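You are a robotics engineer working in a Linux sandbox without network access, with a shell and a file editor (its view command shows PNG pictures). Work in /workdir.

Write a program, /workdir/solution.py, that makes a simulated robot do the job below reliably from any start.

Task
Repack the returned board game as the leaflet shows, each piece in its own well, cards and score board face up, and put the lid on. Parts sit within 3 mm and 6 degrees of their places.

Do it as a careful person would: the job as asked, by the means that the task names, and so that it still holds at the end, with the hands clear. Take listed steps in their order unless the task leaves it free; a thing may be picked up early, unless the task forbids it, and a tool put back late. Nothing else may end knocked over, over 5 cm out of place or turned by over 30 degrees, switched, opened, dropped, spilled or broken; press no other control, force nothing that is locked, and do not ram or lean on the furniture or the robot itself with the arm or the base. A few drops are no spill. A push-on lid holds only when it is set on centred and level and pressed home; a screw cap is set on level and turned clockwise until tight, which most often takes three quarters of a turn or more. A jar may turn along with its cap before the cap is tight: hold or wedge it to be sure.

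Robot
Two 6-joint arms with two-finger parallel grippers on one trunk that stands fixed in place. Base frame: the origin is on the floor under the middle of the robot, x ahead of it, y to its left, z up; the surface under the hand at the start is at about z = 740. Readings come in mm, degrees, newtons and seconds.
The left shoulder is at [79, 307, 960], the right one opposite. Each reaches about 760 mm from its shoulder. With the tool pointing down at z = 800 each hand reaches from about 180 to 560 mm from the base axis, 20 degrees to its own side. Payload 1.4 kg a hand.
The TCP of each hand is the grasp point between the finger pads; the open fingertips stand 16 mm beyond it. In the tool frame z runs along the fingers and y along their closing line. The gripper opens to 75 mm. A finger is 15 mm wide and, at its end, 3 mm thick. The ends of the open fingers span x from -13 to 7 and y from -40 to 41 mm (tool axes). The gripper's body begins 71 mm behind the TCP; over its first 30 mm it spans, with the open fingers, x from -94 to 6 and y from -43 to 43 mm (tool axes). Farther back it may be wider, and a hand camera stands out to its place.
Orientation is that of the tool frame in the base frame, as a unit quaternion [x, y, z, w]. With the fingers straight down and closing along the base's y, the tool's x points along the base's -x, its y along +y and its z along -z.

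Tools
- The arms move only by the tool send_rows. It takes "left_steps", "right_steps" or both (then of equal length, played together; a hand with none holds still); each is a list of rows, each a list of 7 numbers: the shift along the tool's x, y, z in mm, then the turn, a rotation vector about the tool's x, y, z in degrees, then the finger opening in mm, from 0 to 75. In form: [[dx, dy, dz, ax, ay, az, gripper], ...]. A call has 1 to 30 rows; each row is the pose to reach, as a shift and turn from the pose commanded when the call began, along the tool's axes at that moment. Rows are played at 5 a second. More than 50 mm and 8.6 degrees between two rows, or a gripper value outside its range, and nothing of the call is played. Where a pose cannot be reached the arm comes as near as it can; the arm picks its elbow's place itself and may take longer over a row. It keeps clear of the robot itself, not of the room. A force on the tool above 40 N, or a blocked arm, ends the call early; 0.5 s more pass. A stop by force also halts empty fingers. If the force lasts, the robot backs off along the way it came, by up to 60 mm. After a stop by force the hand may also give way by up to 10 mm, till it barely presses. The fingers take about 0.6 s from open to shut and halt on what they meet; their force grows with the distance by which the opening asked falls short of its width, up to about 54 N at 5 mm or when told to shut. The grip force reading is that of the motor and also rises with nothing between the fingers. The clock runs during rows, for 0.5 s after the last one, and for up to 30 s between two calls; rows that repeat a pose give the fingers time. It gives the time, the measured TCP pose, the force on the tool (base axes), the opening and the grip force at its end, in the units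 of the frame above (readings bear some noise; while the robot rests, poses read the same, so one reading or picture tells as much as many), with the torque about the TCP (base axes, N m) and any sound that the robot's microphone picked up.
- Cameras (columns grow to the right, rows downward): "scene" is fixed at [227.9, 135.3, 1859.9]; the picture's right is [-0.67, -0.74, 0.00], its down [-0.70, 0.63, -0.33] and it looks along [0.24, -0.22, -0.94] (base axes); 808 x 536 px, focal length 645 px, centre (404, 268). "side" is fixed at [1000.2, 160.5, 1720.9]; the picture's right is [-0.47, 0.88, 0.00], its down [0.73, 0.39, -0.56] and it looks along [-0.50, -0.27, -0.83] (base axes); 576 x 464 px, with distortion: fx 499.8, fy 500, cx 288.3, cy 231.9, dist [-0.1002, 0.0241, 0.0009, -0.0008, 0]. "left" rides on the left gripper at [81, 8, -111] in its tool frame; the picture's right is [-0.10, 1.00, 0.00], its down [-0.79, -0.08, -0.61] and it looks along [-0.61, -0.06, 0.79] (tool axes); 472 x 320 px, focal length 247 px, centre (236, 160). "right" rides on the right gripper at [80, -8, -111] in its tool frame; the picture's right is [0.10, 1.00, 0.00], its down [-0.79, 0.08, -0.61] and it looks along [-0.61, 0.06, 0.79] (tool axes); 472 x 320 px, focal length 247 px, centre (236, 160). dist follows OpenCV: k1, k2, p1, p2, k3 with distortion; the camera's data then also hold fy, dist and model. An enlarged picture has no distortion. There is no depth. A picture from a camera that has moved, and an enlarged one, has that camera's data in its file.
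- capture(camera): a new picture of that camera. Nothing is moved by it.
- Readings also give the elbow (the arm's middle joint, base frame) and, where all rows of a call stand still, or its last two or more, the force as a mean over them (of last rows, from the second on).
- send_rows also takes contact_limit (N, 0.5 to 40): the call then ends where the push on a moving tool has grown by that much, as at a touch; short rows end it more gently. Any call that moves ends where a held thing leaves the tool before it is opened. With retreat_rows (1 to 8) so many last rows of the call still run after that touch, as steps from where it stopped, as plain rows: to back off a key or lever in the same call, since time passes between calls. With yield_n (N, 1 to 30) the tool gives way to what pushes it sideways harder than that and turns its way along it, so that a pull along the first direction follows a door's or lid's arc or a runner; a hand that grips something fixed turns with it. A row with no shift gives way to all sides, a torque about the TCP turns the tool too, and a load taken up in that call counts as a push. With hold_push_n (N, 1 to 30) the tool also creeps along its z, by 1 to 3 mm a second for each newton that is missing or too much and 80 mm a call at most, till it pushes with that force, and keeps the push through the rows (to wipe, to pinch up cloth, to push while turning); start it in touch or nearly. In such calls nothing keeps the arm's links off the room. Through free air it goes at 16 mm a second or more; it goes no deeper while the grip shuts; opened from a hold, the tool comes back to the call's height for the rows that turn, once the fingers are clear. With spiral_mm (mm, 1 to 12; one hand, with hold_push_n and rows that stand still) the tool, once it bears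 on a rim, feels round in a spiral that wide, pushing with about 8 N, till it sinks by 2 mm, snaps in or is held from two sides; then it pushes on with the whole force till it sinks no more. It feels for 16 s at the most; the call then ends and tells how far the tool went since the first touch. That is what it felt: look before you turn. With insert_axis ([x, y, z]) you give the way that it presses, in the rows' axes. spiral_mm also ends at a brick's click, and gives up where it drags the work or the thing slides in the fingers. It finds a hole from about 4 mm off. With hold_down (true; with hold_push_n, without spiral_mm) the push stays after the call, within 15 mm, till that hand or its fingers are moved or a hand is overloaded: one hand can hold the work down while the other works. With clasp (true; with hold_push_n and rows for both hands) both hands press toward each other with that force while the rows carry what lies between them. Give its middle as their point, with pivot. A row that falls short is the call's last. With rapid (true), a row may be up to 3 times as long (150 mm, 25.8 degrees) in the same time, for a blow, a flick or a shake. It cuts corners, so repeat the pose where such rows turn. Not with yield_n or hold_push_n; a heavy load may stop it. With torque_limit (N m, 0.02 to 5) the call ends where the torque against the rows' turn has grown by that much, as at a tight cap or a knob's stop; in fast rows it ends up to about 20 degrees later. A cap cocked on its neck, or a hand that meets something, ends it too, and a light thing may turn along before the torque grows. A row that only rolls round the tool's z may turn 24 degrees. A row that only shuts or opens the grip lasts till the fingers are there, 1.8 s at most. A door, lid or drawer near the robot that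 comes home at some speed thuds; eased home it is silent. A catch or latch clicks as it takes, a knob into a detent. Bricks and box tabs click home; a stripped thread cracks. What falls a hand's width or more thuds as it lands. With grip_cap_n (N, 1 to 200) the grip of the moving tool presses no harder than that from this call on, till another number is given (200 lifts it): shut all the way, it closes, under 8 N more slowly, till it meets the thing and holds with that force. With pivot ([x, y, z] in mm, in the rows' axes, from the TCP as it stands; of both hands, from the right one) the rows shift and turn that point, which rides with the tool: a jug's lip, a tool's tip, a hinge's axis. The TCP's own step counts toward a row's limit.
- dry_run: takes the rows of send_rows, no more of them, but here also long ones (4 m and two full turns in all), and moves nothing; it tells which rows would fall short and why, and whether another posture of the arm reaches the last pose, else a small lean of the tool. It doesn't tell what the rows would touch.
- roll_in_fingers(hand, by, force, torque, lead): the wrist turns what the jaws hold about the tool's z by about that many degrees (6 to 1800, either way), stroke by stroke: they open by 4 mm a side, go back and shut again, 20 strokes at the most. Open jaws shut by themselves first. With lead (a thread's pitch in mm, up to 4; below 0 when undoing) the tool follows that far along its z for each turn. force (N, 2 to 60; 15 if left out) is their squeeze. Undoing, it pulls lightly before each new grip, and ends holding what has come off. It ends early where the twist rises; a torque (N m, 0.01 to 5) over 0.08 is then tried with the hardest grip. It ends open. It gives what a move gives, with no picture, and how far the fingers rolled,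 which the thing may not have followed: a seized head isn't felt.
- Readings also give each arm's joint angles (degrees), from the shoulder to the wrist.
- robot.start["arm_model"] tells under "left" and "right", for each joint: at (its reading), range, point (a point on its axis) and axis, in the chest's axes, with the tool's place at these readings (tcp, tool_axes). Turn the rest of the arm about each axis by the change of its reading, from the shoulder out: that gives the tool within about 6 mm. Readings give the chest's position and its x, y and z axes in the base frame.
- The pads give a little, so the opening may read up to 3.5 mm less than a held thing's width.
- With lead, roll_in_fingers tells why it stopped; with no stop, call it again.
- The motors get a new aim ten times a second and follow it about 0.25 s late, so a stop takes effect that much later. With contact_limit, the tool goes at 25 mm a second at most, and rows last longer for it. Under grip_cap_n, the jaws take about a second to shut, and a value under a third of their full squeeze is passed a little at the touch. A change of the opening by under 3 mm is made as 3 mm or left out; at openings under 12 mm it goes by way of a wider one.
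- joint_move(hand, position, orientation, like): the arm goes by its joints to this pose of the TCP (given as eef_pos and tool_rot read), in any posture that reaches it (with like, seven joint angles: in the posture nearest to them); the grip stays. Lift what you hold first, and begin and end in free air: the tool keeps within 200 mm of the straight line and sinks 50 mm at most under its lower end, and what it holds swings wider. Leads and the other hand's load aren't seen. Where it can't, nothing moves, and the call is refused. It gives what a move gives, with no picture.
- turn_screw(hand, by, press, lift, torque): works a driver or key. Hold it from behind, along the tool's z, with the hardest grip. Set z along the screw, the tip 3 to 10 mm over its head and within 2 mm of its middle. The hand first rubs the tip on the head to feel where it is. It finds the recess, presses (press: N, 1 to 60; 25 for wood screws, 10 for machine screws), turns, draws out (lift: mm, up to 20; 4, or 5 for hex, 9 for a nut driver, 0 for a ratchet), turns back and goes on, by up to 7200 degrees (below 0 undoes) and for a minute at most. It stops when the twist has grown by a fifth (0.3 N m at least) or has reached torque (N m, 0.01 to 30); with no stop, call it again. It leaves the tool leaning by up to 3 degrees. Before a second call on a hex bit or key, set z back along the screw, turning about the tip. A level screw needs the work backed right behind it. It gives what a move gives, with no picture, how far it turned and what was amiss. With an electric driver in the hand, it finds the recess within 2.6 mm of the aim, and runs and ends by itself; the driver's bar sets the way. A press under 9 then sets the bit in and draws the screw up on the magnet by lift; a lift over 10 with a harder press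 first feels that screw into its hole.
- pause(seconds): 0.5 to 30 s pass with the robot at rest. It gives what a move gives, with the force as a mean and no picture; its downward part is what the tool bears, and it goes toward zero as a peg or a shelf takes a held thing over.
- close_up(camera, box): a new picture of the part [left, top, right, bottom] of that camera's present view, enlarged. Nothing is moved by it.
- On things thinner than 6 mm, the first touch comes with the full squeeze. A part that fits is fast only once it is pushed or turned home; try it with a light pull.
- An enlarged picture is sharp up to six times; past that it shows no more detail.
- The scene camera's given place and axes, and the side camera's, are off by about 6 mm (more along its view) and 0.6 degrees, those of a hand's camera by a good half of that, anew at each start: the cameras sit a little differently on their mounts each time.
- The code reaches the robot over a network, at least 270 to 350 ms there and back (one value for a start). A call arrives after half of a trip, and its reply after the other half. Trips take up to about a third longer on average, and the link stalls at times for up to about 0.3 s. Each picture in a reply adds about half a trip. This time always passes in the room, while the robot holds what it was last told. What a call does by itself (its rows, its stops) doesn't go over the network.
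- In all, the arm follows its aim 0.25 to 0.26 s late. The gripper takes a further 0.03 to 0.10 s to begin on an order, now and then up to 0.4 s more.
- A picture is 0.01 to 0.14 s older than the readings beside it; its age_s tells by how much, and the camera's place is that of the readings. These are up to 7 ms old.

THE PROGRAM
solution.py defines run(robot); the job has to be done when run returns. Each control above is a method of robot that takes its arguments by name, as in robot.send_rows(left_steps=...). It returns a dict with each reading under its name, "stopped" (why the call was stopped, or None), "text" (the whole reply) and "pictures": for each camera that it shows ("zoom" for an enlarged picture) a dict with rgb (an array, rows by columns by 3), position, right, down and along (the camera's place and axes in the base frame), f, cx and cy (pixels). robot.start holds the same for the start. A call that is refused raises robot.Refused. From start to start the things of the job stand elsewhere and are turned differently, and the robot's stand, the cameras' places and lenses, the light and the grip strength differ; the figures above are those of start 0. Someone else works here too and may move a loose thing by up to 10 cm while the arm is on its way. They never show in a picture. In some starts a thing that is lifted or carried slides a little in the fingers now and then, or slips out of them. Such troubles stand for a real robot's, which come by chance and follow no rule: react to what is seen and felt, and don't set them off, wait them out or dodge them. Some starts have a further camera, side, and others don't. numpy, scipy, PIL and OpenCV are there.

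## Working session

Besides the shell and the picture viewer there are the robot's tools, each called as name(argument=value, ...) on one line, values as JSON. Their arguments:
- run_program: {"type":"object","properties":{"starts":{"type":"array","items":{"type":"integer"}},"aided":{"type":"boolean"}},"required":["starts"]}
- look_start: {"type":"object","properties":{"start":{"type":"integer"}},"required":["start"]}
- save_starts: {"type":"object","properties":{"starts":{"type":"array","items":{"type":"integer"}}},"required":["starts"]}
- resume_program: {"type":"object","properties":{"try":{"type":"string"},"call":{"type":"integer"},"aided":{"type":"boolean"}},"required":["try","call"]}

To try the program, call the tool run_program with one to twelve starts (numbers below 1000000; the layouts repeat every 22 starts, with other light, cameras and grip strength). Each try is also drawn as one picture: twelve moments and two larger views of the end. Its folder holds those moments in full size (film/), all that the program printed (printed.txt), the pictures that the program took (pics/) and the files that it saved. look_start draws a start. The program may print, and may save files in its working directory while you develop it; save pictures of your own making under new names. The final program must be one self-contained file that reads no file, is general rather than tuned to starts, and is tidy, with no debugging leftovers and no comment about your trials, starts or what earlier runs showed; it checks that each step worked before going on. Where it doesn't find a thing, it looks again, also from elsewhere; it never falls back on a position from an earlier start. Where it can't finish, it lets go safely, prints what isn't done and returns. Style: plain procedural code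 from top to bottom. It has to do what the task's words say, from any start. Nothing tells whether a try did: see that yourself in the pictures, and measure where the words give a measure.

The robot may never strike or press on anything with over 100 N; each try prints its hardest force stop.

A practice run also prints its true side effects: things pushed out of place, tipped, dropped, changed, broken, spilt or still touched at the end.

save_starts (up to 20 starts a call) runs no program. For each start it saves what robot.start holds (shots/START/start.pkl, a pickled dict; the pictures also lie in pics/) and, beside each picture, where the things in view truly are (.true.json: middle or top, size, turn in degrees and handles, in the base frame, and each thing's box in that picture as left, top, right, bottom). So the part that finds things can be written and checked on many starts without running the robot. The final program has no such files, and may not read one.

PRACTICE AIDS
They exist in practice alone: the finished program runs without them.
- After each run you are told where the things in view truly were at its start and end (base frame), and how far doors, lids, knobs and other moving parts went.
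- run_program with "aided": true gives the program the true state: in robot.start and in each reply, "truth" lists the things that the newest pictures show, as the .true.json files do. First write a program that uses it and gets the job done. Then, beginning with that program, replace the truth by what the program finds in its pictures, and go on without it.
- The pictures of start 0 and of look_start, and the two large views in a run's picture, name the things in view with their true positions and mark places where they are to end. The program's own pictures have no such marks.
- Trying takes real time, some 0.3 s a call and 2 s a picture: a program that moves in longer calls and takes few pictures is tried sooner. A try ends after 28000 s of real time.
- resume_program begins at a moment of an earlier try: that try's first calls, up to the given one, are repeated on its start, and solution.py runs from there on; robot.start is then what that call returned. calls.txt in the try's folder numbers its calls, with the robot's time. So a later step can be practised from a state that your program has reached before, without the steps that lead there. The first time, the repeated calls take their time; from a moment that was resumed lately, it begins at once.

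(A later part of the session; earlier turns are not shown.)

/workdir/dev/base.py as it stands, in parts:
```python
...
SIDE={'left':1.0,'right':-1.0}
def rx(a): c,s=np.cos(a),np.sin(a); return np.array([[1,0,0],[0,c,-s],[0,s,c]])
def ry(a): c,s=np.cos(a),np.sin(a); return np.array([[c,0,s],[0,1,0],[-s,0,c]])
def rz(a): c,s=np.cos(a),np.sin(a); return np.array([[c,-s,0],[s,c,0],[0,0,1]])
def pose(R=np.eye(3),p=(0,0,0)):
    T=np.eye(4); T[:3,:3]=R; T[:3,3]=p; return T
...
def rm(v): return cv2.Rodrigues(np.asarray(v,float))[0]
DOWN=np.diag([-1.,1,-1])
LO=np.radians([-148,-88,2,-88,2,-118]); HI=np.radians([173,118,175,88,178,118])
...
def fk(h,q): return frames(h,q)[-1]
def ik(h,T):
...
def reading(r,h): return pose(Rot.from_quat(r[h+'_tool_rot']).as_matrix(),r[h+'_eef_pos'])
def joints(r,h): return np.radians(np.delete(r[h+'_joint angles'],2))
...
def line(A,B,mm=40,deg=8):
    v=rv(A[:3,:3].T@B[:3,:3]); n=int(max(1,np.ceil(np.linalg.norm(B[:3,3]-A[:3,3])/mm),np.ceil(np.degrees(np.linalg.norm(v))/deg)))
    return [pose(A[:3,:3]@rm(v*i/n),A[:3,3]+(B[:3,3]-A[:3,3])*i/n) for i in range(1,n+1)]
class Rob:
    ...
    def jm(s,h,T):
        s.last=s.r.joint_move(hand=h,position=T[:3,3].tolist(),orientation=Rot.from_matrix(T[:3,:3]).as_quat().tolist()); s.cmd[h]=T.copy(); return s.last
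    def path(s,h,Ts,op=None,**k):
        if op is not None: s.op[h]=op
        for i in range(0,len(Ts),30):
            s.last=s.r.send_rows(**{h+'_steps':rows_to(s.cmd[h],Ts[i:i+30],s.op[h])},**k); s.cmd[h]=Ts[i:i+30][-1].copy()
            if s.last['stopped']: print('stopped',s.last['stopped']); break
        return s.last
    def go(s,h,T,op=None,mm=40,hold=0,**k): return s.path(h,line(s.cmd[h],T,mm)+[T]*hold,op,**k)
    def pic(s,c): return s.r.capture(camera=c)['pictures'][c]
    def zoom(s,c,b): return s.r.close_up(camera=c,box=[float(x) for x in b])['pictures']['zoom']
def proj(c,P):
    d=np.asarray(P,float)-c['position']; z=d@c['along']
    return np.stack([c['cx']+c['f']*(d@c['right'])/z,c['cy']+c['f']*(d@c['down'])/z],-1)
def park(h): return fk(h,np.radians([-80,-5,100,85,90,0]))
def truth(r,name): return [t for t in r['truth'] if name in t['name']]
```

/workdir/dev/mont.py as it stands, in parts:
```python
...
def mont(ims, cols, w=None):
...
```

View /workdir/v/a.png

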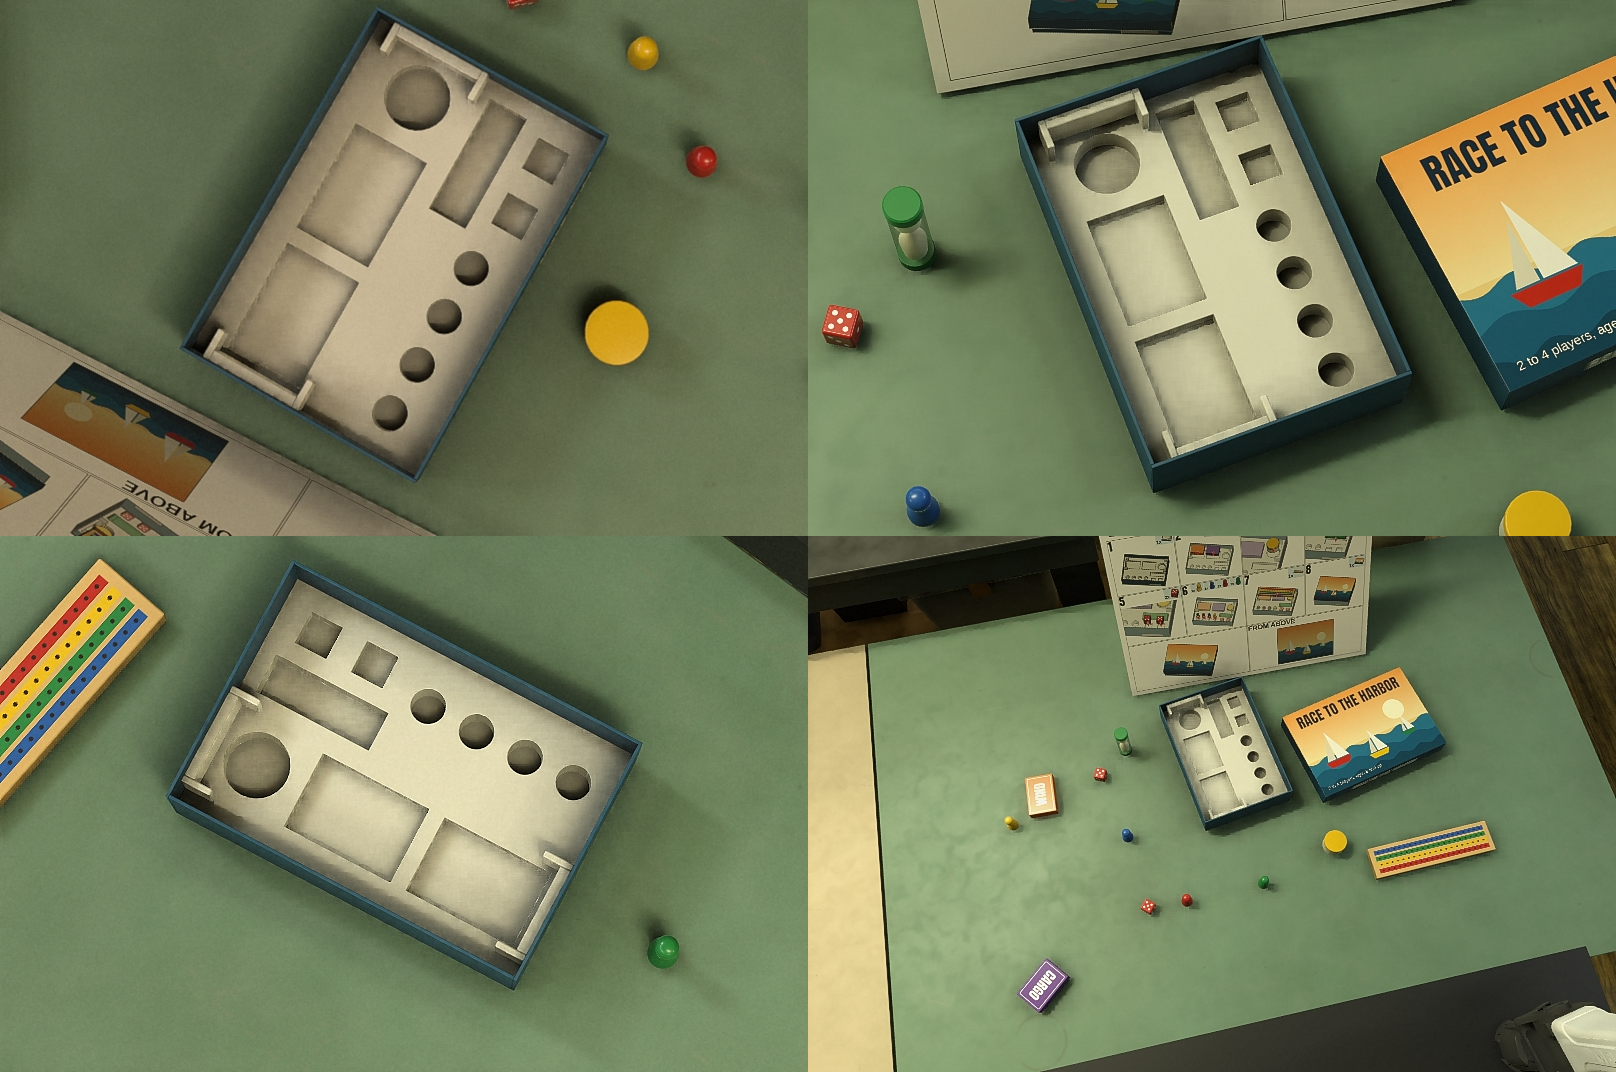

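View /workdir/v/b.png

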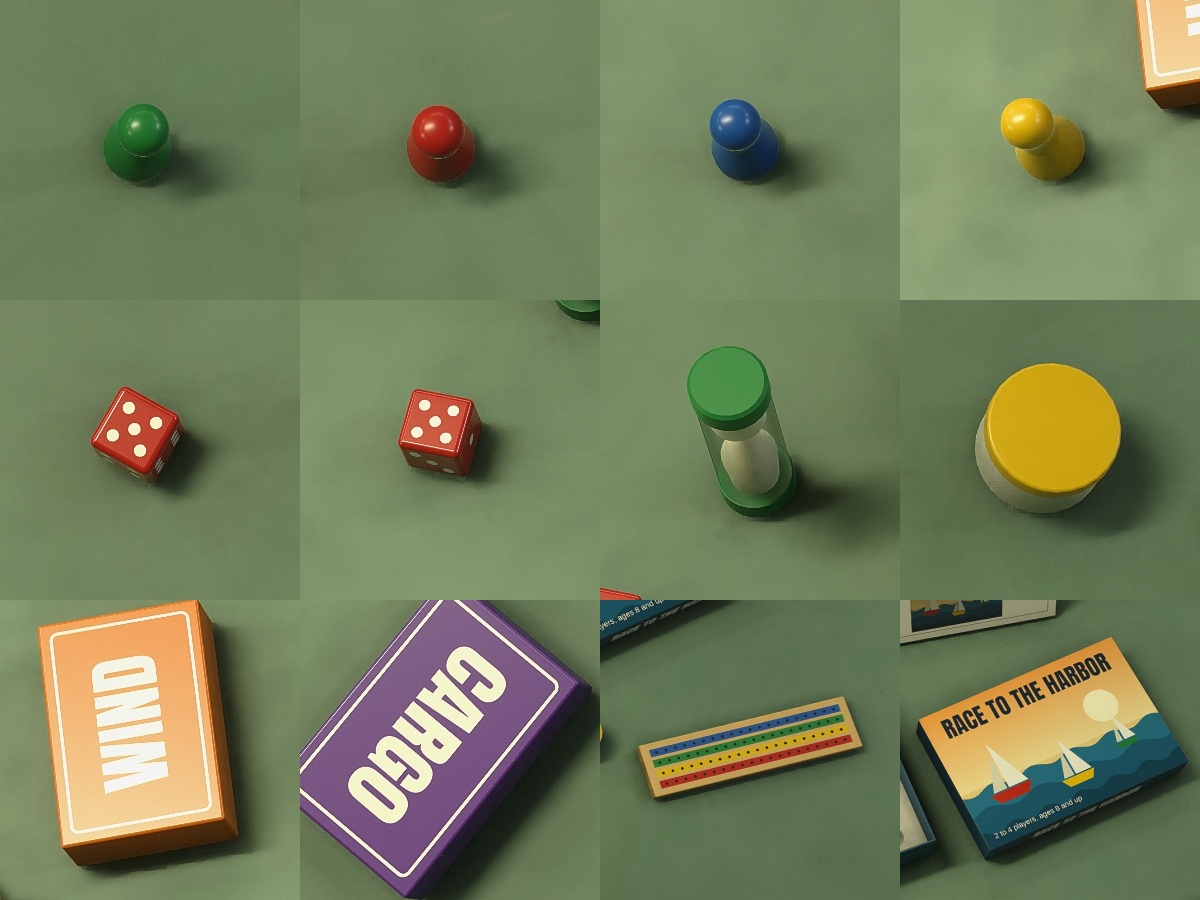

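```bash
cd /workdir; cat > solution.py <<'E'
import sys; sys.path.insert(0,'/workdir/dev')
from base import *
def run(robot):
    R=Rob(robot); out={'log':[],'z':[]}
    for h in SIDE: R.jm(h,park(h))
    h='right'
    def log(tag):
        r=R.last; out['log'].append((tag,R.cmd[h].copy(),reading(r,h),joints(r,h),r[h+'_wrist_force'],r['clock']))
    T0=pose(DOWN,(430,-150,900)); R.jm(h,T0); log('jm')
    q0=ik(h,T0)
    R.last=robot.pause(seconds=2); log('pause')
    for amp in ([.3]*6,):
        q=q0.copy()
        for sg,n in ((1,8),(-1,14),(1,12)):
            for i in range(n):
                q=q+np.radians(amp)*sg*np.array([1,1,-1,1,1,1]); R.go(h,fk(h,q)); log('small')
    rng=np.random.default_rng(0)
    for i in range(30):
        T=pose(rm(rng.normal(0,.15,3))@DOWN,np.array([430,-150,920])+rng.uniform(-1,1,3)*[80,100,40])
        if ik(h,T) is None: continue
        R.go(h,T,hold=1); log('big')
        if i%5==0: R.last=robot.pause(seconds=2); log('pause')
    # gripper pictures
    c=robot.start['pictures']['scene']
    p=np.array([450,-60,1000.])
    for roll in (0,90):
      for op in (75,20):
        T=pose(rz(np.radians(50))@ry(np.radians(-90))@DOWN@rz(np.radians(roll)),p)
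        if roll==0 and op==75: R.jm(h,T)
        R.go(h,T,op,hold=4); m=reading(R.last,h)
        u=proj(c,m[:3,3]-70*m[:3,2])
        z=R.zoom('scene',[u[0]-165,u[1]-110,u[0]+165,u[1]+110]); out['z'].append((m,R.last[h+'_gripper_width'],z,R.pic(h)))
    pickle.dump(out,open('data.pkl','wb'))
E
```

```text
(no output)
```

run_program(starts=[1])

```text
start 1: the program ran to its end; ended at 105 s after 73 calls; force stops 0; side effects: none; picture: runs/006_start1/film.png
truly, at the start (base frame, mm): blue game box middle [589.0, -66.0, 764.0], turned 178.0 degrees; game pawn middle [493.0, 323.0, 756.0], turned -146.0 degrees; game pawn middle [466.0, 66.0, 756.0], turned -167.0 degrees; game pawn middle [551.0, 193.0, 756.0], turned -96.0 degrees; game pawn middle [425.0, 7.0, 756.0], turned 152.0 degrees; game die middle [361.0, -154.0, 749.0], turned -4.0 degrees; game die middle [425.0, -74.0, 749.0], turned -136.0 degrees; sand timer middle [475.0, 167.0, 775.0], turned -161.0 degrees; token tub middle [576.0, 67.0, 753.0], turned 150.0 degrees; card pack middle [542.0, 437.0, 749.0], turned -44.0 degrees; card pack middle [428.0, 227.0, 749.0], turned -173.0 degrees; score board middle [455.0, -330.0, 746.0], turned 73.0 degrees; picture lid middle [681.0, -441.0, 756.0], turned -60.0 degrees
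truly, at the end (base frame, mm): blue game box middle [589.0, -66.0, 764.0], turned 178.0 degrees; game pawn middle [493.0, 323.0, 756.0], turned -146.0 degrees; game pawn middle [466.0, 66.0, 756.0], turned -167.0 degrees; game pawn middle [551.0, 193.0, 756.0], turned -96.0 degrees; game pawn middle [425.0, 7.0, 756.0], turned 152.0 degrees; game die middle [361.0, -154.0, 749.0], turned -4.0 degrees; game die middle [425.0, -74.0, 749.0], turned -136.0 degrees; sand timer middle [475.0, 167.0, 775.0], turned -161.0 degrees; token tub middle [576.0, 67.0, 753.0], turned 150.0 degrees; card pack middle [542.0, 437.0, 749.0], turned -44.0 degrees; card pack middle [428.0, 227.0, 749.0], turned -173.0 degrees; score board middle [455.0, -330.0, 746.0], turned 73.0 degrees; picture lid middle [681.0, -441.0, 756.0], turned -60.0 degrees; leaflet middle [821.0, -48.0, 873.0], turned -89.0 degrees
```

```bash
cd /workdir; python3 - <<'E'
import sys,os; sys.path.insert(0,'/workdir/dev')
from base import *; from mont import mont
D=pickle.load(open('runs/'+sorted(os.listdir('runs'))[-1]+'/data.pkl','rb'))
prev=None
for tag,C,M,q,f,t in D['log']:
    qc=ik('right',C); qm=ik('right',M)
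    d=np.degrees(qc-prev) if prev is not None else np.zeros(6); prev=qc
    print(tag,np.round(d,1) if tag=='big' else np.round(d[0],1),'err',np.degrees(qm-qc),np.round(M[:3,3]-C[:3,3],1),f,t)
cv2.imwrite('v/a.png',mont([z[2]['rgb'][...,::-1] for z in D['z']],2))
E
```

```text
jm 0.0 err [-0.09  0.09 -0.5   0.59 -0.18 -0.43] [-0.2 -0.5  1.7] [-8.0, -2.5, -1.8] 6.6
pause 0.0 err [-0.1   0.02 -0.34  0.45 -0.29 -0.33] [-0.4 -0.2  1.5] [-0.4, -0.3, 1.8] 9.4
small 0.3 err [-0.06 -0.31  0.2  -0.01 -0.49 -0.52] [-0.8  0.3  1.4] [2.6, -0.7, 1.5] 10.4
small 0.3 err [-0.   -0.05 -0.33  0.03 -0.57 -0.23] [0.8 1.8 1.7] [-7.7, -3.7, -1.4] 11.5
small 0.3 err [ 0.01 -0.35  0.01 -0.24 -0.4  -0.45] [0.8 1.3 2.2] [-3.5, -1.3, 1.2] 12.5
small 0.3 err [-0.14 -0.05 -0.24 -0.09 -0.65 -0.37] [1.1 1.1 1.3] [-8.5, -3.9, -2.2] 13.6
small 0.3 err [-0.02 -0.37  0.41 -0.39 -0.47 -0.35] [-0.3  1.   0.8] [-5.9, -2.0, -1.1] 14.7
small 0.3 err [-0.19 -0.34  0.23 -0.44 -0.81 -0.41] [0.7 1.1 1.2] [-1.9, -1.8, 0.9] 15.8
small 0.3 err [ 0.   -0.06 -0.36 -0.12 -0.38 -0.43] [1.7 1.5 1.7] [-7.1, -3.4, -1.5] 16.9
small 0.3 err [-0.1  -0.44  0.44 -0.29 -0.54 -0.29] [-0.6  0.5  1.2] [4.1, 0.5, 2.5] 17.9
small -0.3 err [ 0.09 -0.06 -0.03  0.11 -0.24  0.01] [-0.7  1.1  0.7] [-6.2, -2.8, -1.4] 18.9
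small -0.3 err [ 0.15  0.22 -0.34  0.38 -0.04  0.3 ] [-0.8  1.2  0. ] [-4.4, -0.8, -1.1] 20.0
small -0.3 err [ 0.2   0.42 -0.44  0.54  0.16  0.58] [-1.1  1.1 -0.8] [7.9, 3.3, 1.7] 21.0
small -0.3 err [ 0.05  0.28 -0.15  0.43  0.45  0.3 ] [-1.  -1.2 -1. ] [8.7, 4.4, 0.1] 22.1
small -0.3 err [ 0.11  0.41 -0.19  0.48  0.7   0.25] [-1.1 -1.5 -1.8] [8.4, 4.3, 0.6] 23.1
small -0.3 err [ 0.04  0.56 -0.39  0.62  0.47  0.51] [-0.9 -1.2 -1.9] [5.0, 2.3, -0.9] 24.1
small -0.3 err [ 0.12  0.45 -0.3   0.49  0.57  0.36] [-0.8 -0.9 -1.7] [7.0, 3.4, -0.2] 25.2
small -0.3 err [ 0.15  0.46 -0.2   0.49  0.7   0.27] [-1.2 -1.3 -2.1] [8.8, 3.8, 0.5] 26.2
small -0.3 err [0.19 0.21 0.24 0.15 0.8  0.53] [-1.6 -1.2 -2.3] [3.0, 1.9, -1.4] 27.2
small -0.3 err [-0.02  0.42 -0.18  0.44  0.45  0.32] [-0.8 -1.6 -1.9] [6.6, 4.4, 0.6] 28.3
small -0.3 err [ 0.01  0.41 -0.32  0.59  0.61  0.58] [-0.8 -1.6 -1.3] [7.9, 2.7, 0.7] 29.3
small -0.3 err [ 0.15  0.53 -0.38  0.55  0.77  0.61] [-0.6 -1.  -1.9] [10.5, 3.7, 0.9] 30.4
small -0.3 err [ 0.14  0.38 -0.26  0.54  0.45  0.37] [-1.3 -0.5 -1.4] [9.2, 2.8, 0.7] 31.4
small -0.3 err [ 0.1   0.5  -0.39  0.5   0.39  0.46] [-0.6 -0.3 -1.6] [9.1, 4.4, 0.1] 32.5
small 0.3 err [0.03 0.12 0.15 0.03 0.09 0.28] [-0.9 -0.1 -1.4] [8.4, 2.8, -0.3] 33.5
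small 0.3 err [-0.14 -0.07  0.05 -0.2  -0.14 -0.01] [ 0.9 -0.3  0.2] [-6.4, -2.1, -1.5] 34.5
small 0.3 err [-0.1  -0.45  0.48 -0.63 -0.29 -0.31] [0.8 0.2 0.8] [-6.9, -2.6, -1.0] 35.6
small 0.3 err [-0.04 -0.15 -0.19 -0.17 -0.47 -0.26] [1.3 1.4 1.7] [-8.1, -4.2, -1.5] 36.6
small 0.3 err [-0.05 -0.42  0.12 -0.33 -0.59 -0.39] [0.7 1.4 2.3] [-2.6, -1.6, 1.4] 37.7
small 0.3 err [-0.09 -0.17  0.06 -0.27 -0.72 -0.31] [0.5 1.5 0.9] [-8.8, -3.7, -1.0] 38.7
small 0.3 err [ 0.09  0.04 -0.46  0.08 -0.41 -0.37] [1.  2.  1.5] [-0.2, 0.5, 1.3] 40.0
small 0.3 err [-0.08 -0.16 -0.19 -0.1  -0.53 -0.42] [1.1 1.1 1.8] [-3.4, -1.6, 1.1] 41.0
small 0.3 err [-0.13  0.07 -0.22 -0.21 -0.74 -0.58] [1.2 1.4 0.3] [-7.9, -4.3, -1.5] 42.0
small 0.3 err [ 0.   -0.07 -0.21 -0.28 -0.47 -0.34] [1.5 1.8 1.1] [-2.5, -2.7, 0.0] 43.1
small 0.3 err [-0.05 -0.09  0.02 -0.33 -0.57 -0.5 ] [0.8 1.4 0.4] [-8.7, -4.3, -1.0] 44.1
small 0.3 err [-0.23 -0.33  0.38 -0.6  -0.81 -0.57] [0.8 0.7 0.5] [-4.2, -2.3, 1.4] 45.2
big [ 10.9 -14.2   9.1   1.7  -2.2   5.4] err [ 0.02  0.01  0.54 -0.72  0.41 -0.44] [ 1.3 -0.9 -2.7] [6.5, 4.6, 1.1] 46.8
pause 0.0 err [-0.    0.06  0.46 -0.6   0.35 -0.46] [ 1.1 -1.  -2.6] [6.5, 3.2, 0.1] 49.6
big [  4.3  20.7 -24.9  18.1  16.3  22.4] err [-0.53 -5.39  7.64 -6.28 -2.86 -4.49] [-4.   0.3  3.2] [-8.0, -6.7, -2.9] 51.3
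big [-12.4 -12.6  19.6 -12.7 -22.9 -24.3] err [-0.91 -1.37  2.51 -1.49 -1.75 -3.35] [-2.8 -4.5 -0.8] [7.7, 4.2, 0.3] 53.1
big [ -2.6  17.4 -26.    3.6  15.7  -1.8] err [-0.19 -2.61  4.09 -3.61 -3.85 -2.63] [-1.7  7.8  1.4] [-11.3, -4.8, -2.6] 54.8
pause 0.0 err [-0.19 -2.51  3.97 -3.52 -3.64 -2.63] [-1.5  7.2  1.1] [-10.0, -3.5, -2.0] 57.6
big [  3.7 -15.8  27.1 -12.   -3.1  -4.5] err [-0.88 -1.65  2.79 -2.   -2.65 -3.02] [-3.2 -1.9 -0.9] [9.0, 4.5, 0.6] 59.0
big [ -1.    6.6  -2.3  -0.9 -24.3   1.8] err [-0.44 -0.94  0.89 -0.4  -1.91 -3.98] [-1.3 -1.3  4.1] [-2.0, -0.7, 1.3] 60.9
big [ -9.1  14.3 -28.3  15.5  28.6  -8.4] err [-0.03 -1.48  2.31 -2.81 -3.66 -2.48] [ 1.8  9.4 -0.8] [-11.5, -4.0, -0.8] 62.7
big [  2.4 -28.3  35.1 -22.   -4.5  -9.8] err [-1.18 -0.56  1.73 -1.4  -3.38 -2.54] [-1.6 -0.8 -4.4] [9.0, 1.8, 1.2] 64.3
pause 0.0 err [-1.24 -0.48  1.56 -1.55 -3.48 -2.7 ] [-0.2 -0.6 -4.2] [6.6, 2.0, 1.0] 67.2
big [  2.5   4.   -6.3  18.4 -21.9  11.5] err [-1.39 -1.1   1.54 -0.67 -1.92 -4.82] [-0.2 -7.1  1.5] [-6.6, -2.8, -2.6] 69.0
big [ 8.7 -4.6  2.7 -9.9 18.1 26.7] err [-1.51 -2.51  3.68 -2.23 -4.37 -4.33] [-6.3 -3.5  2. ] [0.5, 0.6, -1.4] 70.9
big [-21.   13.1 -17.8   0.6   0.4 -40.1] err [-0.72  0.23  1.   -2.11 -4.01 -2.08] [ 4.4  5.1 -6.2] [-11.4, -0.7, -2.9] 72.9
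big [27.6 -0.2  8.4 15.8 10.8 42. ] err [-0.5  -4.15  5.51 -4.81 -2.48 -4.46] [-3.7 -0.6  1.8] [-5.1, -3.8, -1.1] 75.1
big [-17.5 -26.9  38.1 -33.7 -17.4 -36.2] err [-1.45 -0.34  1.35 -1.03 -3.07 -2.85] [-1.7 -2.1 -3. ] [6.3, 1.3, 0.7] 77.2
big [  9.6  27.5 -35.2  18.6  -4.9  20.6] err [-0.49 -2.09  2.6  -2.11 -2.36 -4.01] [-1.8 -0.4  4.3] [-8.9, -3.9, -1.8] 78.8
pause 0.0 err [-0.55 -1.92  2.29 -1.41 -2.51 -3.89] [-3.2 -1.   5. ] [-7.0, -3.1, -1.5] 81.7
big [-10.2 -25.6  39.6 -21.3   8.2   7.1] err [-1.28  0.14  0.79 -0.73 -4.14 -4.15] [-3.3  1.3 -1.9] [5.7, 0.8, -0.1] 83.3
big [ 11.6  31.7 -62.2  32.3  -0.5   5.5] err [-0.71 -4.16  6.36 -4.68 -3.43 -3.61] [-3.2  0.7  5.4] [-9.9, -5.7, -3.4] 85.2
big [ -8.7  13.1 -16.6   4.8   6.5 -34.6] err [-0.35 -4.53  8.13 -5.49 -3.93 -1.97] [-1.8  7.   1.1] [-11.4, -3.4, -1.9] 87.0
big [-11.6 -14.   29.9 -17.6  -9.6  16.9] err [-0.36  1.09 -0.27 -0.21 -2.81 -3.46] [-0.5  2.8 -5.7] [9.9, 1.1, -0.1] 88.8
```

View /workdir/v/a.png

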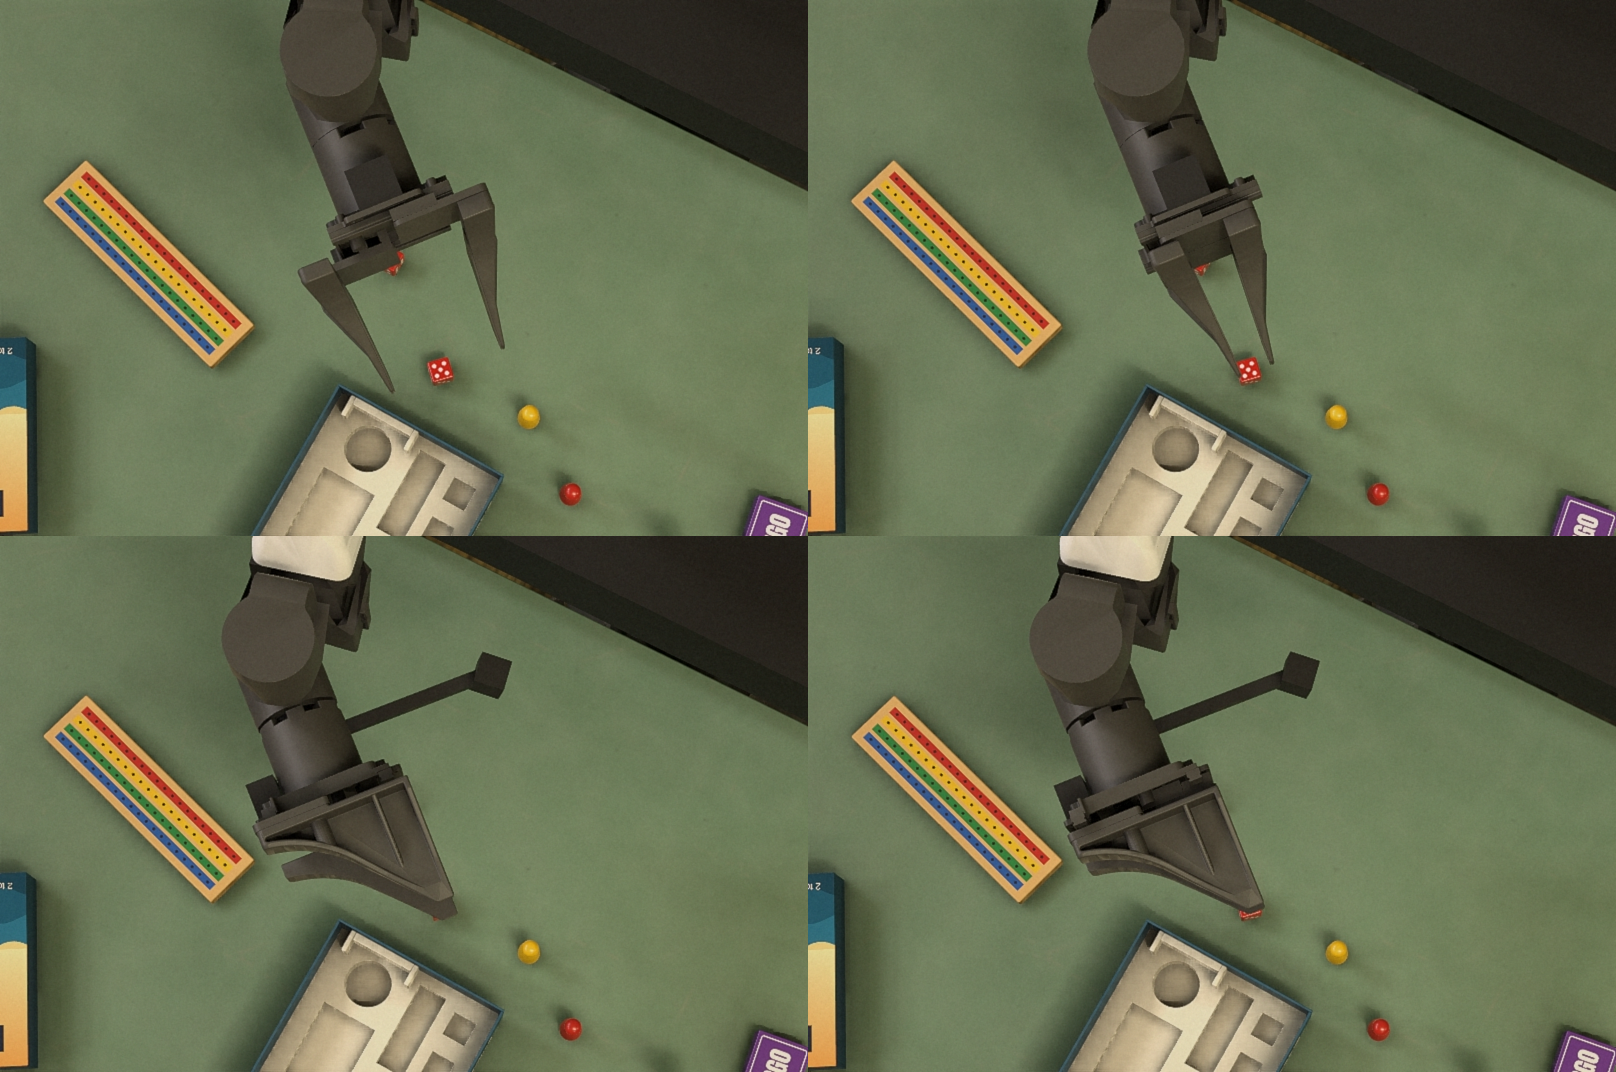

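```bash
cd /workdir; cat > dev/geo1.py <<'E'
import sys,os; sys.path.insert(0,'/workdir/dev')
from base import *; from mont import mont
from scipy.optimize import least_squares
D={s:pickle.load(open(f'runs/005_start{s}/data.pkl','rb')) for s in (1,2,6)}
# rim corners picked by eye: order (+x,+y),(+x,-y),(-x,-y),(-x,+y)
pk={1:[(379,8),(608,135),(416,482),(181,349)],2:[(207,121),(454,37),(603,373),(345,466)],6:[(168,262),(294,26),(643,208),(516,438)]}
C=np.array([[110,75,48],[110,-75,48],[-110,-75,48],[-110,75,48.]])
out={}
for s in D:
    t,z=D[s]['z'][0]
    def T(p): return pose(rz(p[3]),p[:3])
    def W(p,P): return P@T(p)[:3,:3].T+p[:3]
    p0=np.array([*t['centre'][:2],740,np.radians(t['yaw'])])
    r=least_squares(lambda p:(proj(z,W(p,C))-pk[s]).ravel(),p0); print(s,r.x-p0,r.fun)
    out[s]=(T(r.x),z)
pickle.dump(out,open('dev/boxviews.pkl','wb'))
def rect(T,z,h,k=4):
    xs,ys=np.meshgrid(np.arange(-115,115,1/k),np.arange(80,-80,-1/k))
    P=np.stack([xs,ys,np.full_like(xs,h)],-1)@T[:3,:3].T+T[:3,3]
    u=proj(z,P).astype(np.float32); return cv2.remap(z['rgb'],u[...,0],u[...,1],cv2.INTER_CUBIC)
for h in (10,14,16,18,20,22,24,26,28):
    g=[cv2.GaussianBlur(rect(*out[s],h)[...,0].astype(np.float32),(0,0),1.5) for s in out]
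    g=[cv2.Laplacian(a,cv2.CV_32F)[330:560,100:800].ravel() for a in g]
    print(h,np.corrcoef(g)[np.triu_indices(3,1)])
E
python3 dev/geo1.py
```

```text
1 [-10.98  -9.64 -11.07   0.  ] [-1.18  0.02  0.75  0.52  0.05  0.09  0.36 -0.62]
2 [ 5.74  0.73 -2.35 -0.01] [ 0.82 -0.41 -0.6  -0.05 -0.05 -0.29 -0.16  0.72]
6 [-14.55  -9.85 -13.51   0.  ] [ 1.04 -1.85  0.1   0.42 -2.2  -2.1   1.06  3.52]
10 [-0.01 -0.02  0.1 ]
14 [ 0.01 -0.04  0.12]
16 [ 0.   -0.05  0.05]
18 [-0.06 -0.08  0.17]
20 [-0.15 -0.1   0.59]
22 [0.17 0.02 0.63]
24 [0.34 0.42 0.3 ]
26 [0.02 0.58 0.17]
28 [-0.08  0.2   0.19]
```

```bash
cd /workdir; cat >> dev/geo1.py <<'E'
im=rect(*out[2],24,6)[...,::-1].copy()
for x in range(-110,111,10):
    cv2.line(im,((x+115)*6,0),((x+115)*6,8),(0,0,255),1); cv2.putText(im,str(x),((x+115)*6-12,22),0,.4,(0,0,255))
for y in range(-70,71,10):
    cv2.line(im,(0,(80-y)*6),(8,(80-y)*6),(0,0,255),1); cv2.putText(im,str(y),(10,(80-y)*6+4),0,.4,(0,0,255))
cv2.imwrite('v/a.png',im)
E
python3 dev/geo1.py >/dev/null
```

```text
(no output)
```

View /workdir/v/a.png

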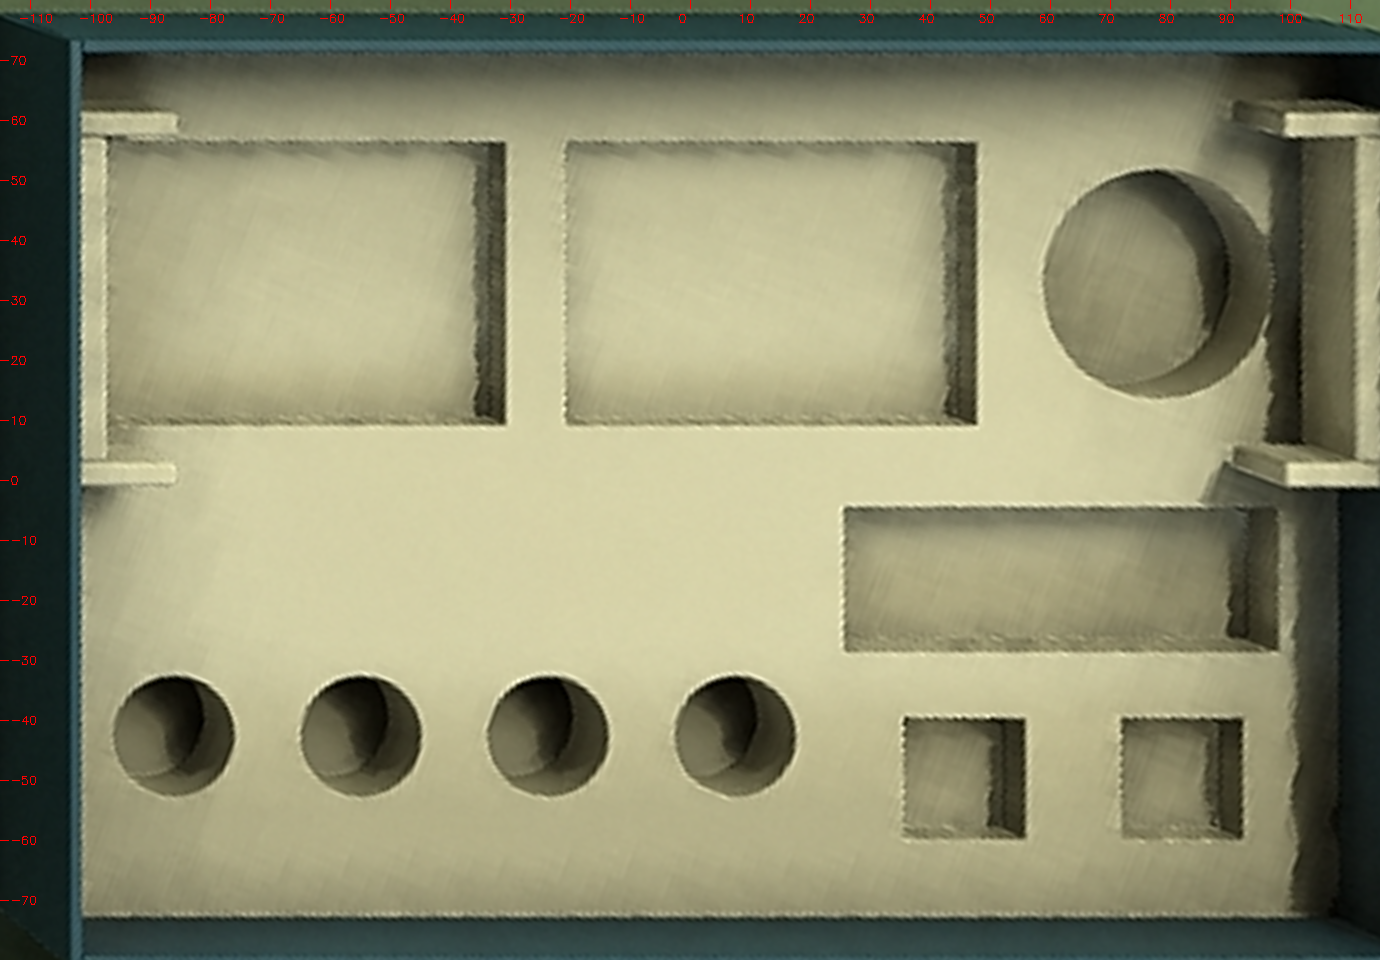

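```bash
cd /workdir; cat > solution.py <<'E'
import sys; sys.path.insert(0,'/workdir/dev')
from base import *
def okq(q,m=6): return q is not None and np.all(q>LO+np.radians(m)) and np.all(q<HI-np.radians(m)) and q[2]>np.radians(28)
def run(robot):
    R=Rob(robot); out={'v':[],'log':[]}
    for h in SIDE: R.jm(h,park(h))
    r=robot.capture(camera='scene'); b=truth(r,'box')[0]; c=r['pictures']['scene']
    u=proj(c,b['centre']); out['box']=b; out['zoom']=R.zoom('scene',[u[0]-135,u[1]-90,u[0]+135,u[1]+90])
    rng=np.random.default_rng(int(b['centre'][0]))
    for h in ('right','left'):
        n=0
        for it in range(3000):
            if n>=32: break
            p=np.array([*b['centre'][:2],0])+rng.uniform([-100,-100,850],[100,100,920])
            az=np.arctan2(p[1]-300*SIDE[h],p[0]-60)
            Rm=rz(az+rng.uniform(-1.7,1.7))@ry(np.radians(rng.uniform(-40,25)))@rx(rng.normal(0,.15))@DOWN
            T=pose(Rm,p); q=ik(h,T)
            if not okq(q): continue
            cam=T@[80,0,-111,1]; al=Rm@[-.61,0,.79]; d=np.array(b['centre'])-cam[:3]; d/=np.linalg.norm(d)
            if d@(Rm@[-.45,0,.89])<.95: continue
            if n==0: R.jm(h,T)
            else:
                q0=ik(h,R.cmd[h]); N=int(np.ceil(np.abs(q-q0).max()/np.radians(4)))+2
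                Ts=[fk(h,q0+(q-q0)*i/N) for i in range(1,N+1)]
                Ts=[pose(t[:3,:3],[t[0,3],t[1,3],max(t[2,3],850)]) for t in Ts]
                if not all(okq(ik(h,t),2) for t in Ts): continue
                R.path(h,Ts+[T])
            if 'short' in R.last['text']: print(R.last['text'][:300])
            out['v'].append((h,R.cmd[h].copy(),{k:v for k,v in R.last.items() if k not in('truth','pictures')},R.pic(h))); n+=1
        R.jm(h,park(h))
    pickle.dump(out,open('data.pkl','wb'))
E
```

```text
(no output)
```

run_program(starts=[9,18], aided=true)

```text
start 9: the program ran to its end; ended at 402 s after 154 calls; force stops 0; side effects: none; picture: runs/007_start9/film.png
truly, at the start (base frame, mm): blue game box middle [393.0, 31.0, 764.0], turned -175.0 degrees; game pawn middle [367.0, 202.0, 756.0], turned -149.0 degrees; game pawn middle [677.0, -61.0, 756.0], turned 75.0 degrees; game pawn middle [553.0, 308.0, 756.0], turned -80.0 degrees; game pawn middle [510.0, 334.0, 756.0], turned 179.0 degrees; game die middle [613.0, -94.0, 749.0], turned 61.0 degrees; game die middle [550.0, 86.0, 749.0], turned 12.0 degrees; sand timer middle [582.0, 147.0, 775.0], turned -61.0 degrees; token tub middle [648.0, 221.0, 753.0], turned -4.0 degrees; card pack middle [459.0, 256.0, 749.0], turned 21.0 degrees; card pack middle [247.0, 327.0, 749.0], turned 78.0 degrees; score board middle [312.0, -215.0, 746.0], turned 1.0 degrees; picture lid middle [582.0, -299.0, 756.0], turned -102.0 degrees
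truly, at the end (base frame, mm): blue game box middle [393.0, 31.0, 764.0], turned -175.0 degrees; game pawn middle [367.0, 202.0, 756.0], turned -149.0 degrees; game pawn middle [677.0, -61.0, 756.0], turned 75.0 degrees; game pawn middle [553.0, 308.0, 756.0], turned -80.0 degrees; game pawn middle [510.0, 334.0, 756.0], turned 179.0 degrees; game die middle [613.0, -94.0, 749.0], turned 61.0 degrees; game die middle [550.0, 86.0, 749.0], turned 12.0 degrees; sand timer middle [582.0, 147.0, 775.0], turned -61.0 degrees; token tub middle [648.0, 221.0, 753.0], turned -4.0 degrees; card pack middle [459.0, 256.0, 749.0], turned 21.0 degrees; card pack middle [247.0, 327.0, 749.0], turned 78.0 degrees; score board middle [312.0, -215.0, 746.0], turned 1.0 degrees; picture lid middle [582.0, -299.0, 756.0], turned -102.0 degrees

start 18: the program ran to its end; ended at 369 s after 145 calls; force stops 0; side effects: none; picture: runs/007_start18/film.png
truly, at the start (base frame, mm): blue game box middle [413.0, -58.0, 764.0], turned 11.0 degrees; game pawn middle [515.0, 106.0, 756.0], turned 36.0 degrees; game pawn middle [640.0, 43.0, 756.0], turned -170.0 degrees; game pawn middle [314.0, 286.0, 756.0], turned 8.0 degrees; game pawn middle [531.0, 294.0, 756.0], turned 124.0 degrees; game die middle [387.0, 75.0, 749.0], turned 54.0 degrees; game die middle [575.0, 147.0, 749.0], turned 41.0 degrees; sand timer middle [479.0, 172.0, 775.0], turned -115.0 degrees; token tub middle [491.0, 374.0, 753.0], turned -122.0 degrees; card pack middle [389.0, 201.0, 749.0], turned -171.0 degrees; card pack middle [653.0, 287.0, 749.0], turned 153.0 degrees; score board middle [364.0, -389.0, 746.0], turned 157.0 degrees; picture lid middle [572.0, -299.0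, 756.0], turned -86.0 degrees
truly, at the end (base frame, mm): blue game box middle [413.0, -58.0, 764.0], turned 11.0 degrees; game pawn middle [515.0, 106.0, 756.0], turned 36.0 degrees; game pawn middle [640.0, 43.0, 756.0], turned -170.0 degrees; game pawn middle [314.0, 286.0, 756.0], turned 8.0 degrees; game pawn middle [531.0, 294.0, 756.0], turned 124.0 degrees; game die middle [387.0, 75.0, 749.0], turned 54.0 degrees; game die middle [575.0, 147.0, 749.0], turned 41.0 degrees; sand timer middle [479.0, 172.0, 775.0], turned -115.0 degrees; token tub middle [491.0, 374.0, 753.0], turned -122.0 degrees; card pack middle [389.0, 201.0, 749.0], turned -171.0 degrees; card pack middle [653.0, 287.0, 749.0], turned 153.0 degrees; score board middle [364.0, -389.0, 746.0], turned 157.0 degrees; picture lid middle [572.0, -299.0, 756.0], turned -86.0 degrees
```

```bash
cd /workdir; python3 - <<'E'
import sys,os; sys.path.insert(0,'/workdir/dev')
from base import *; from mont import mont
D=pickle.load(open('runs/007_start9/data.pkl','rb'))
print(len(D['v']))
for h,C,r,c in D['v'][::4]: print(h,np.degrees(ik(h,reading(r,h))-ik(h,C)),np.degrees(ik(h,C)))
cv2.imwrite('v/a.png',mont([v[3]['rgb'][...,::-1] for v in D['v'][::7]][:9],3))
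E
```

```text
64
right [-0.05 -0.39  0.3  -0.68 -1.52  1.08] [ 49.77  61.29  47.24  79.22 108.48 -49.19]
right [ 0.18  0.44 -0.12  0.72  0.6   0.54] [45.77 30.35 97.52 25.78 87.25  9.47]
right [-0.   -0.17  0.02 -0.44 -0.37 -0.59] [45.66 34.57 84.87 62.24 98.66 63.29]
right [-0.05  0.35  0.   -0.44  0.64 -0.84] [40.12 39.71 67.42 74.82 83.52 79.54]
right [-0.15 -0.4   0.48 -0.74  0.68  0.8 ] [ 64.7   41.78  72.48  61.87 111.84 -59.83]
right [-0.05 -0.3   0.26 -0.54 -0.83 -0.46] [ 56.92  45.85  71.74  64.07 128.94  92.16]
right [ 0.14  0.32 -0.06  0.44  0.95  0.7 ] [39.91 41.94 78.59 56.27 72.85 58.08]
right [0.01 0.3  0.11 0.38 0.49 0.7 ] [ 46.05  29.74  90.02  44.63  89.8  -87.35]
left [-0.13 -0.38  0.39  0.14 -0.02 -1.29] [27.12 33.57 76.36 68.19 86.34 67.74]
left [ 0.12 -0.48  0.59 -0.7   0.8  -0.39] [36.33 45.22 68.46 69.55 70.59 23.48]
left [-0.1   0.05 -0.09  0.6  -0.58 -0.68] [ 34.92  41.72  62.23  71.79  86.81 -13.86]
left [ 0.   -0.15 -0.11 -0.3   0.39  0.69] [35.64 54.03 51.37 81.3  85.76 36.93]
left [-0.09  0.44 -0.43  0.58 -0.53 -0.45] [ 46.94   8.05 115.65  33.5   88.79 -12.71]
left [-0.05 -0.34  0.29 -0.18 -0.85 -0.66] [ 41.46  38.88  76.44  64.58 101.35  92.18]
left [-0.04 -0.16 -0.05 -0.31  0.53 -0.73] [20.33 46.93 66.65 76.34 78.16 16.62]
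left [0.02 0.18 0.13 0.01 0.48 0.52] [ 43.11  24.93 100.48  50.4   87.35 -59.91]
```

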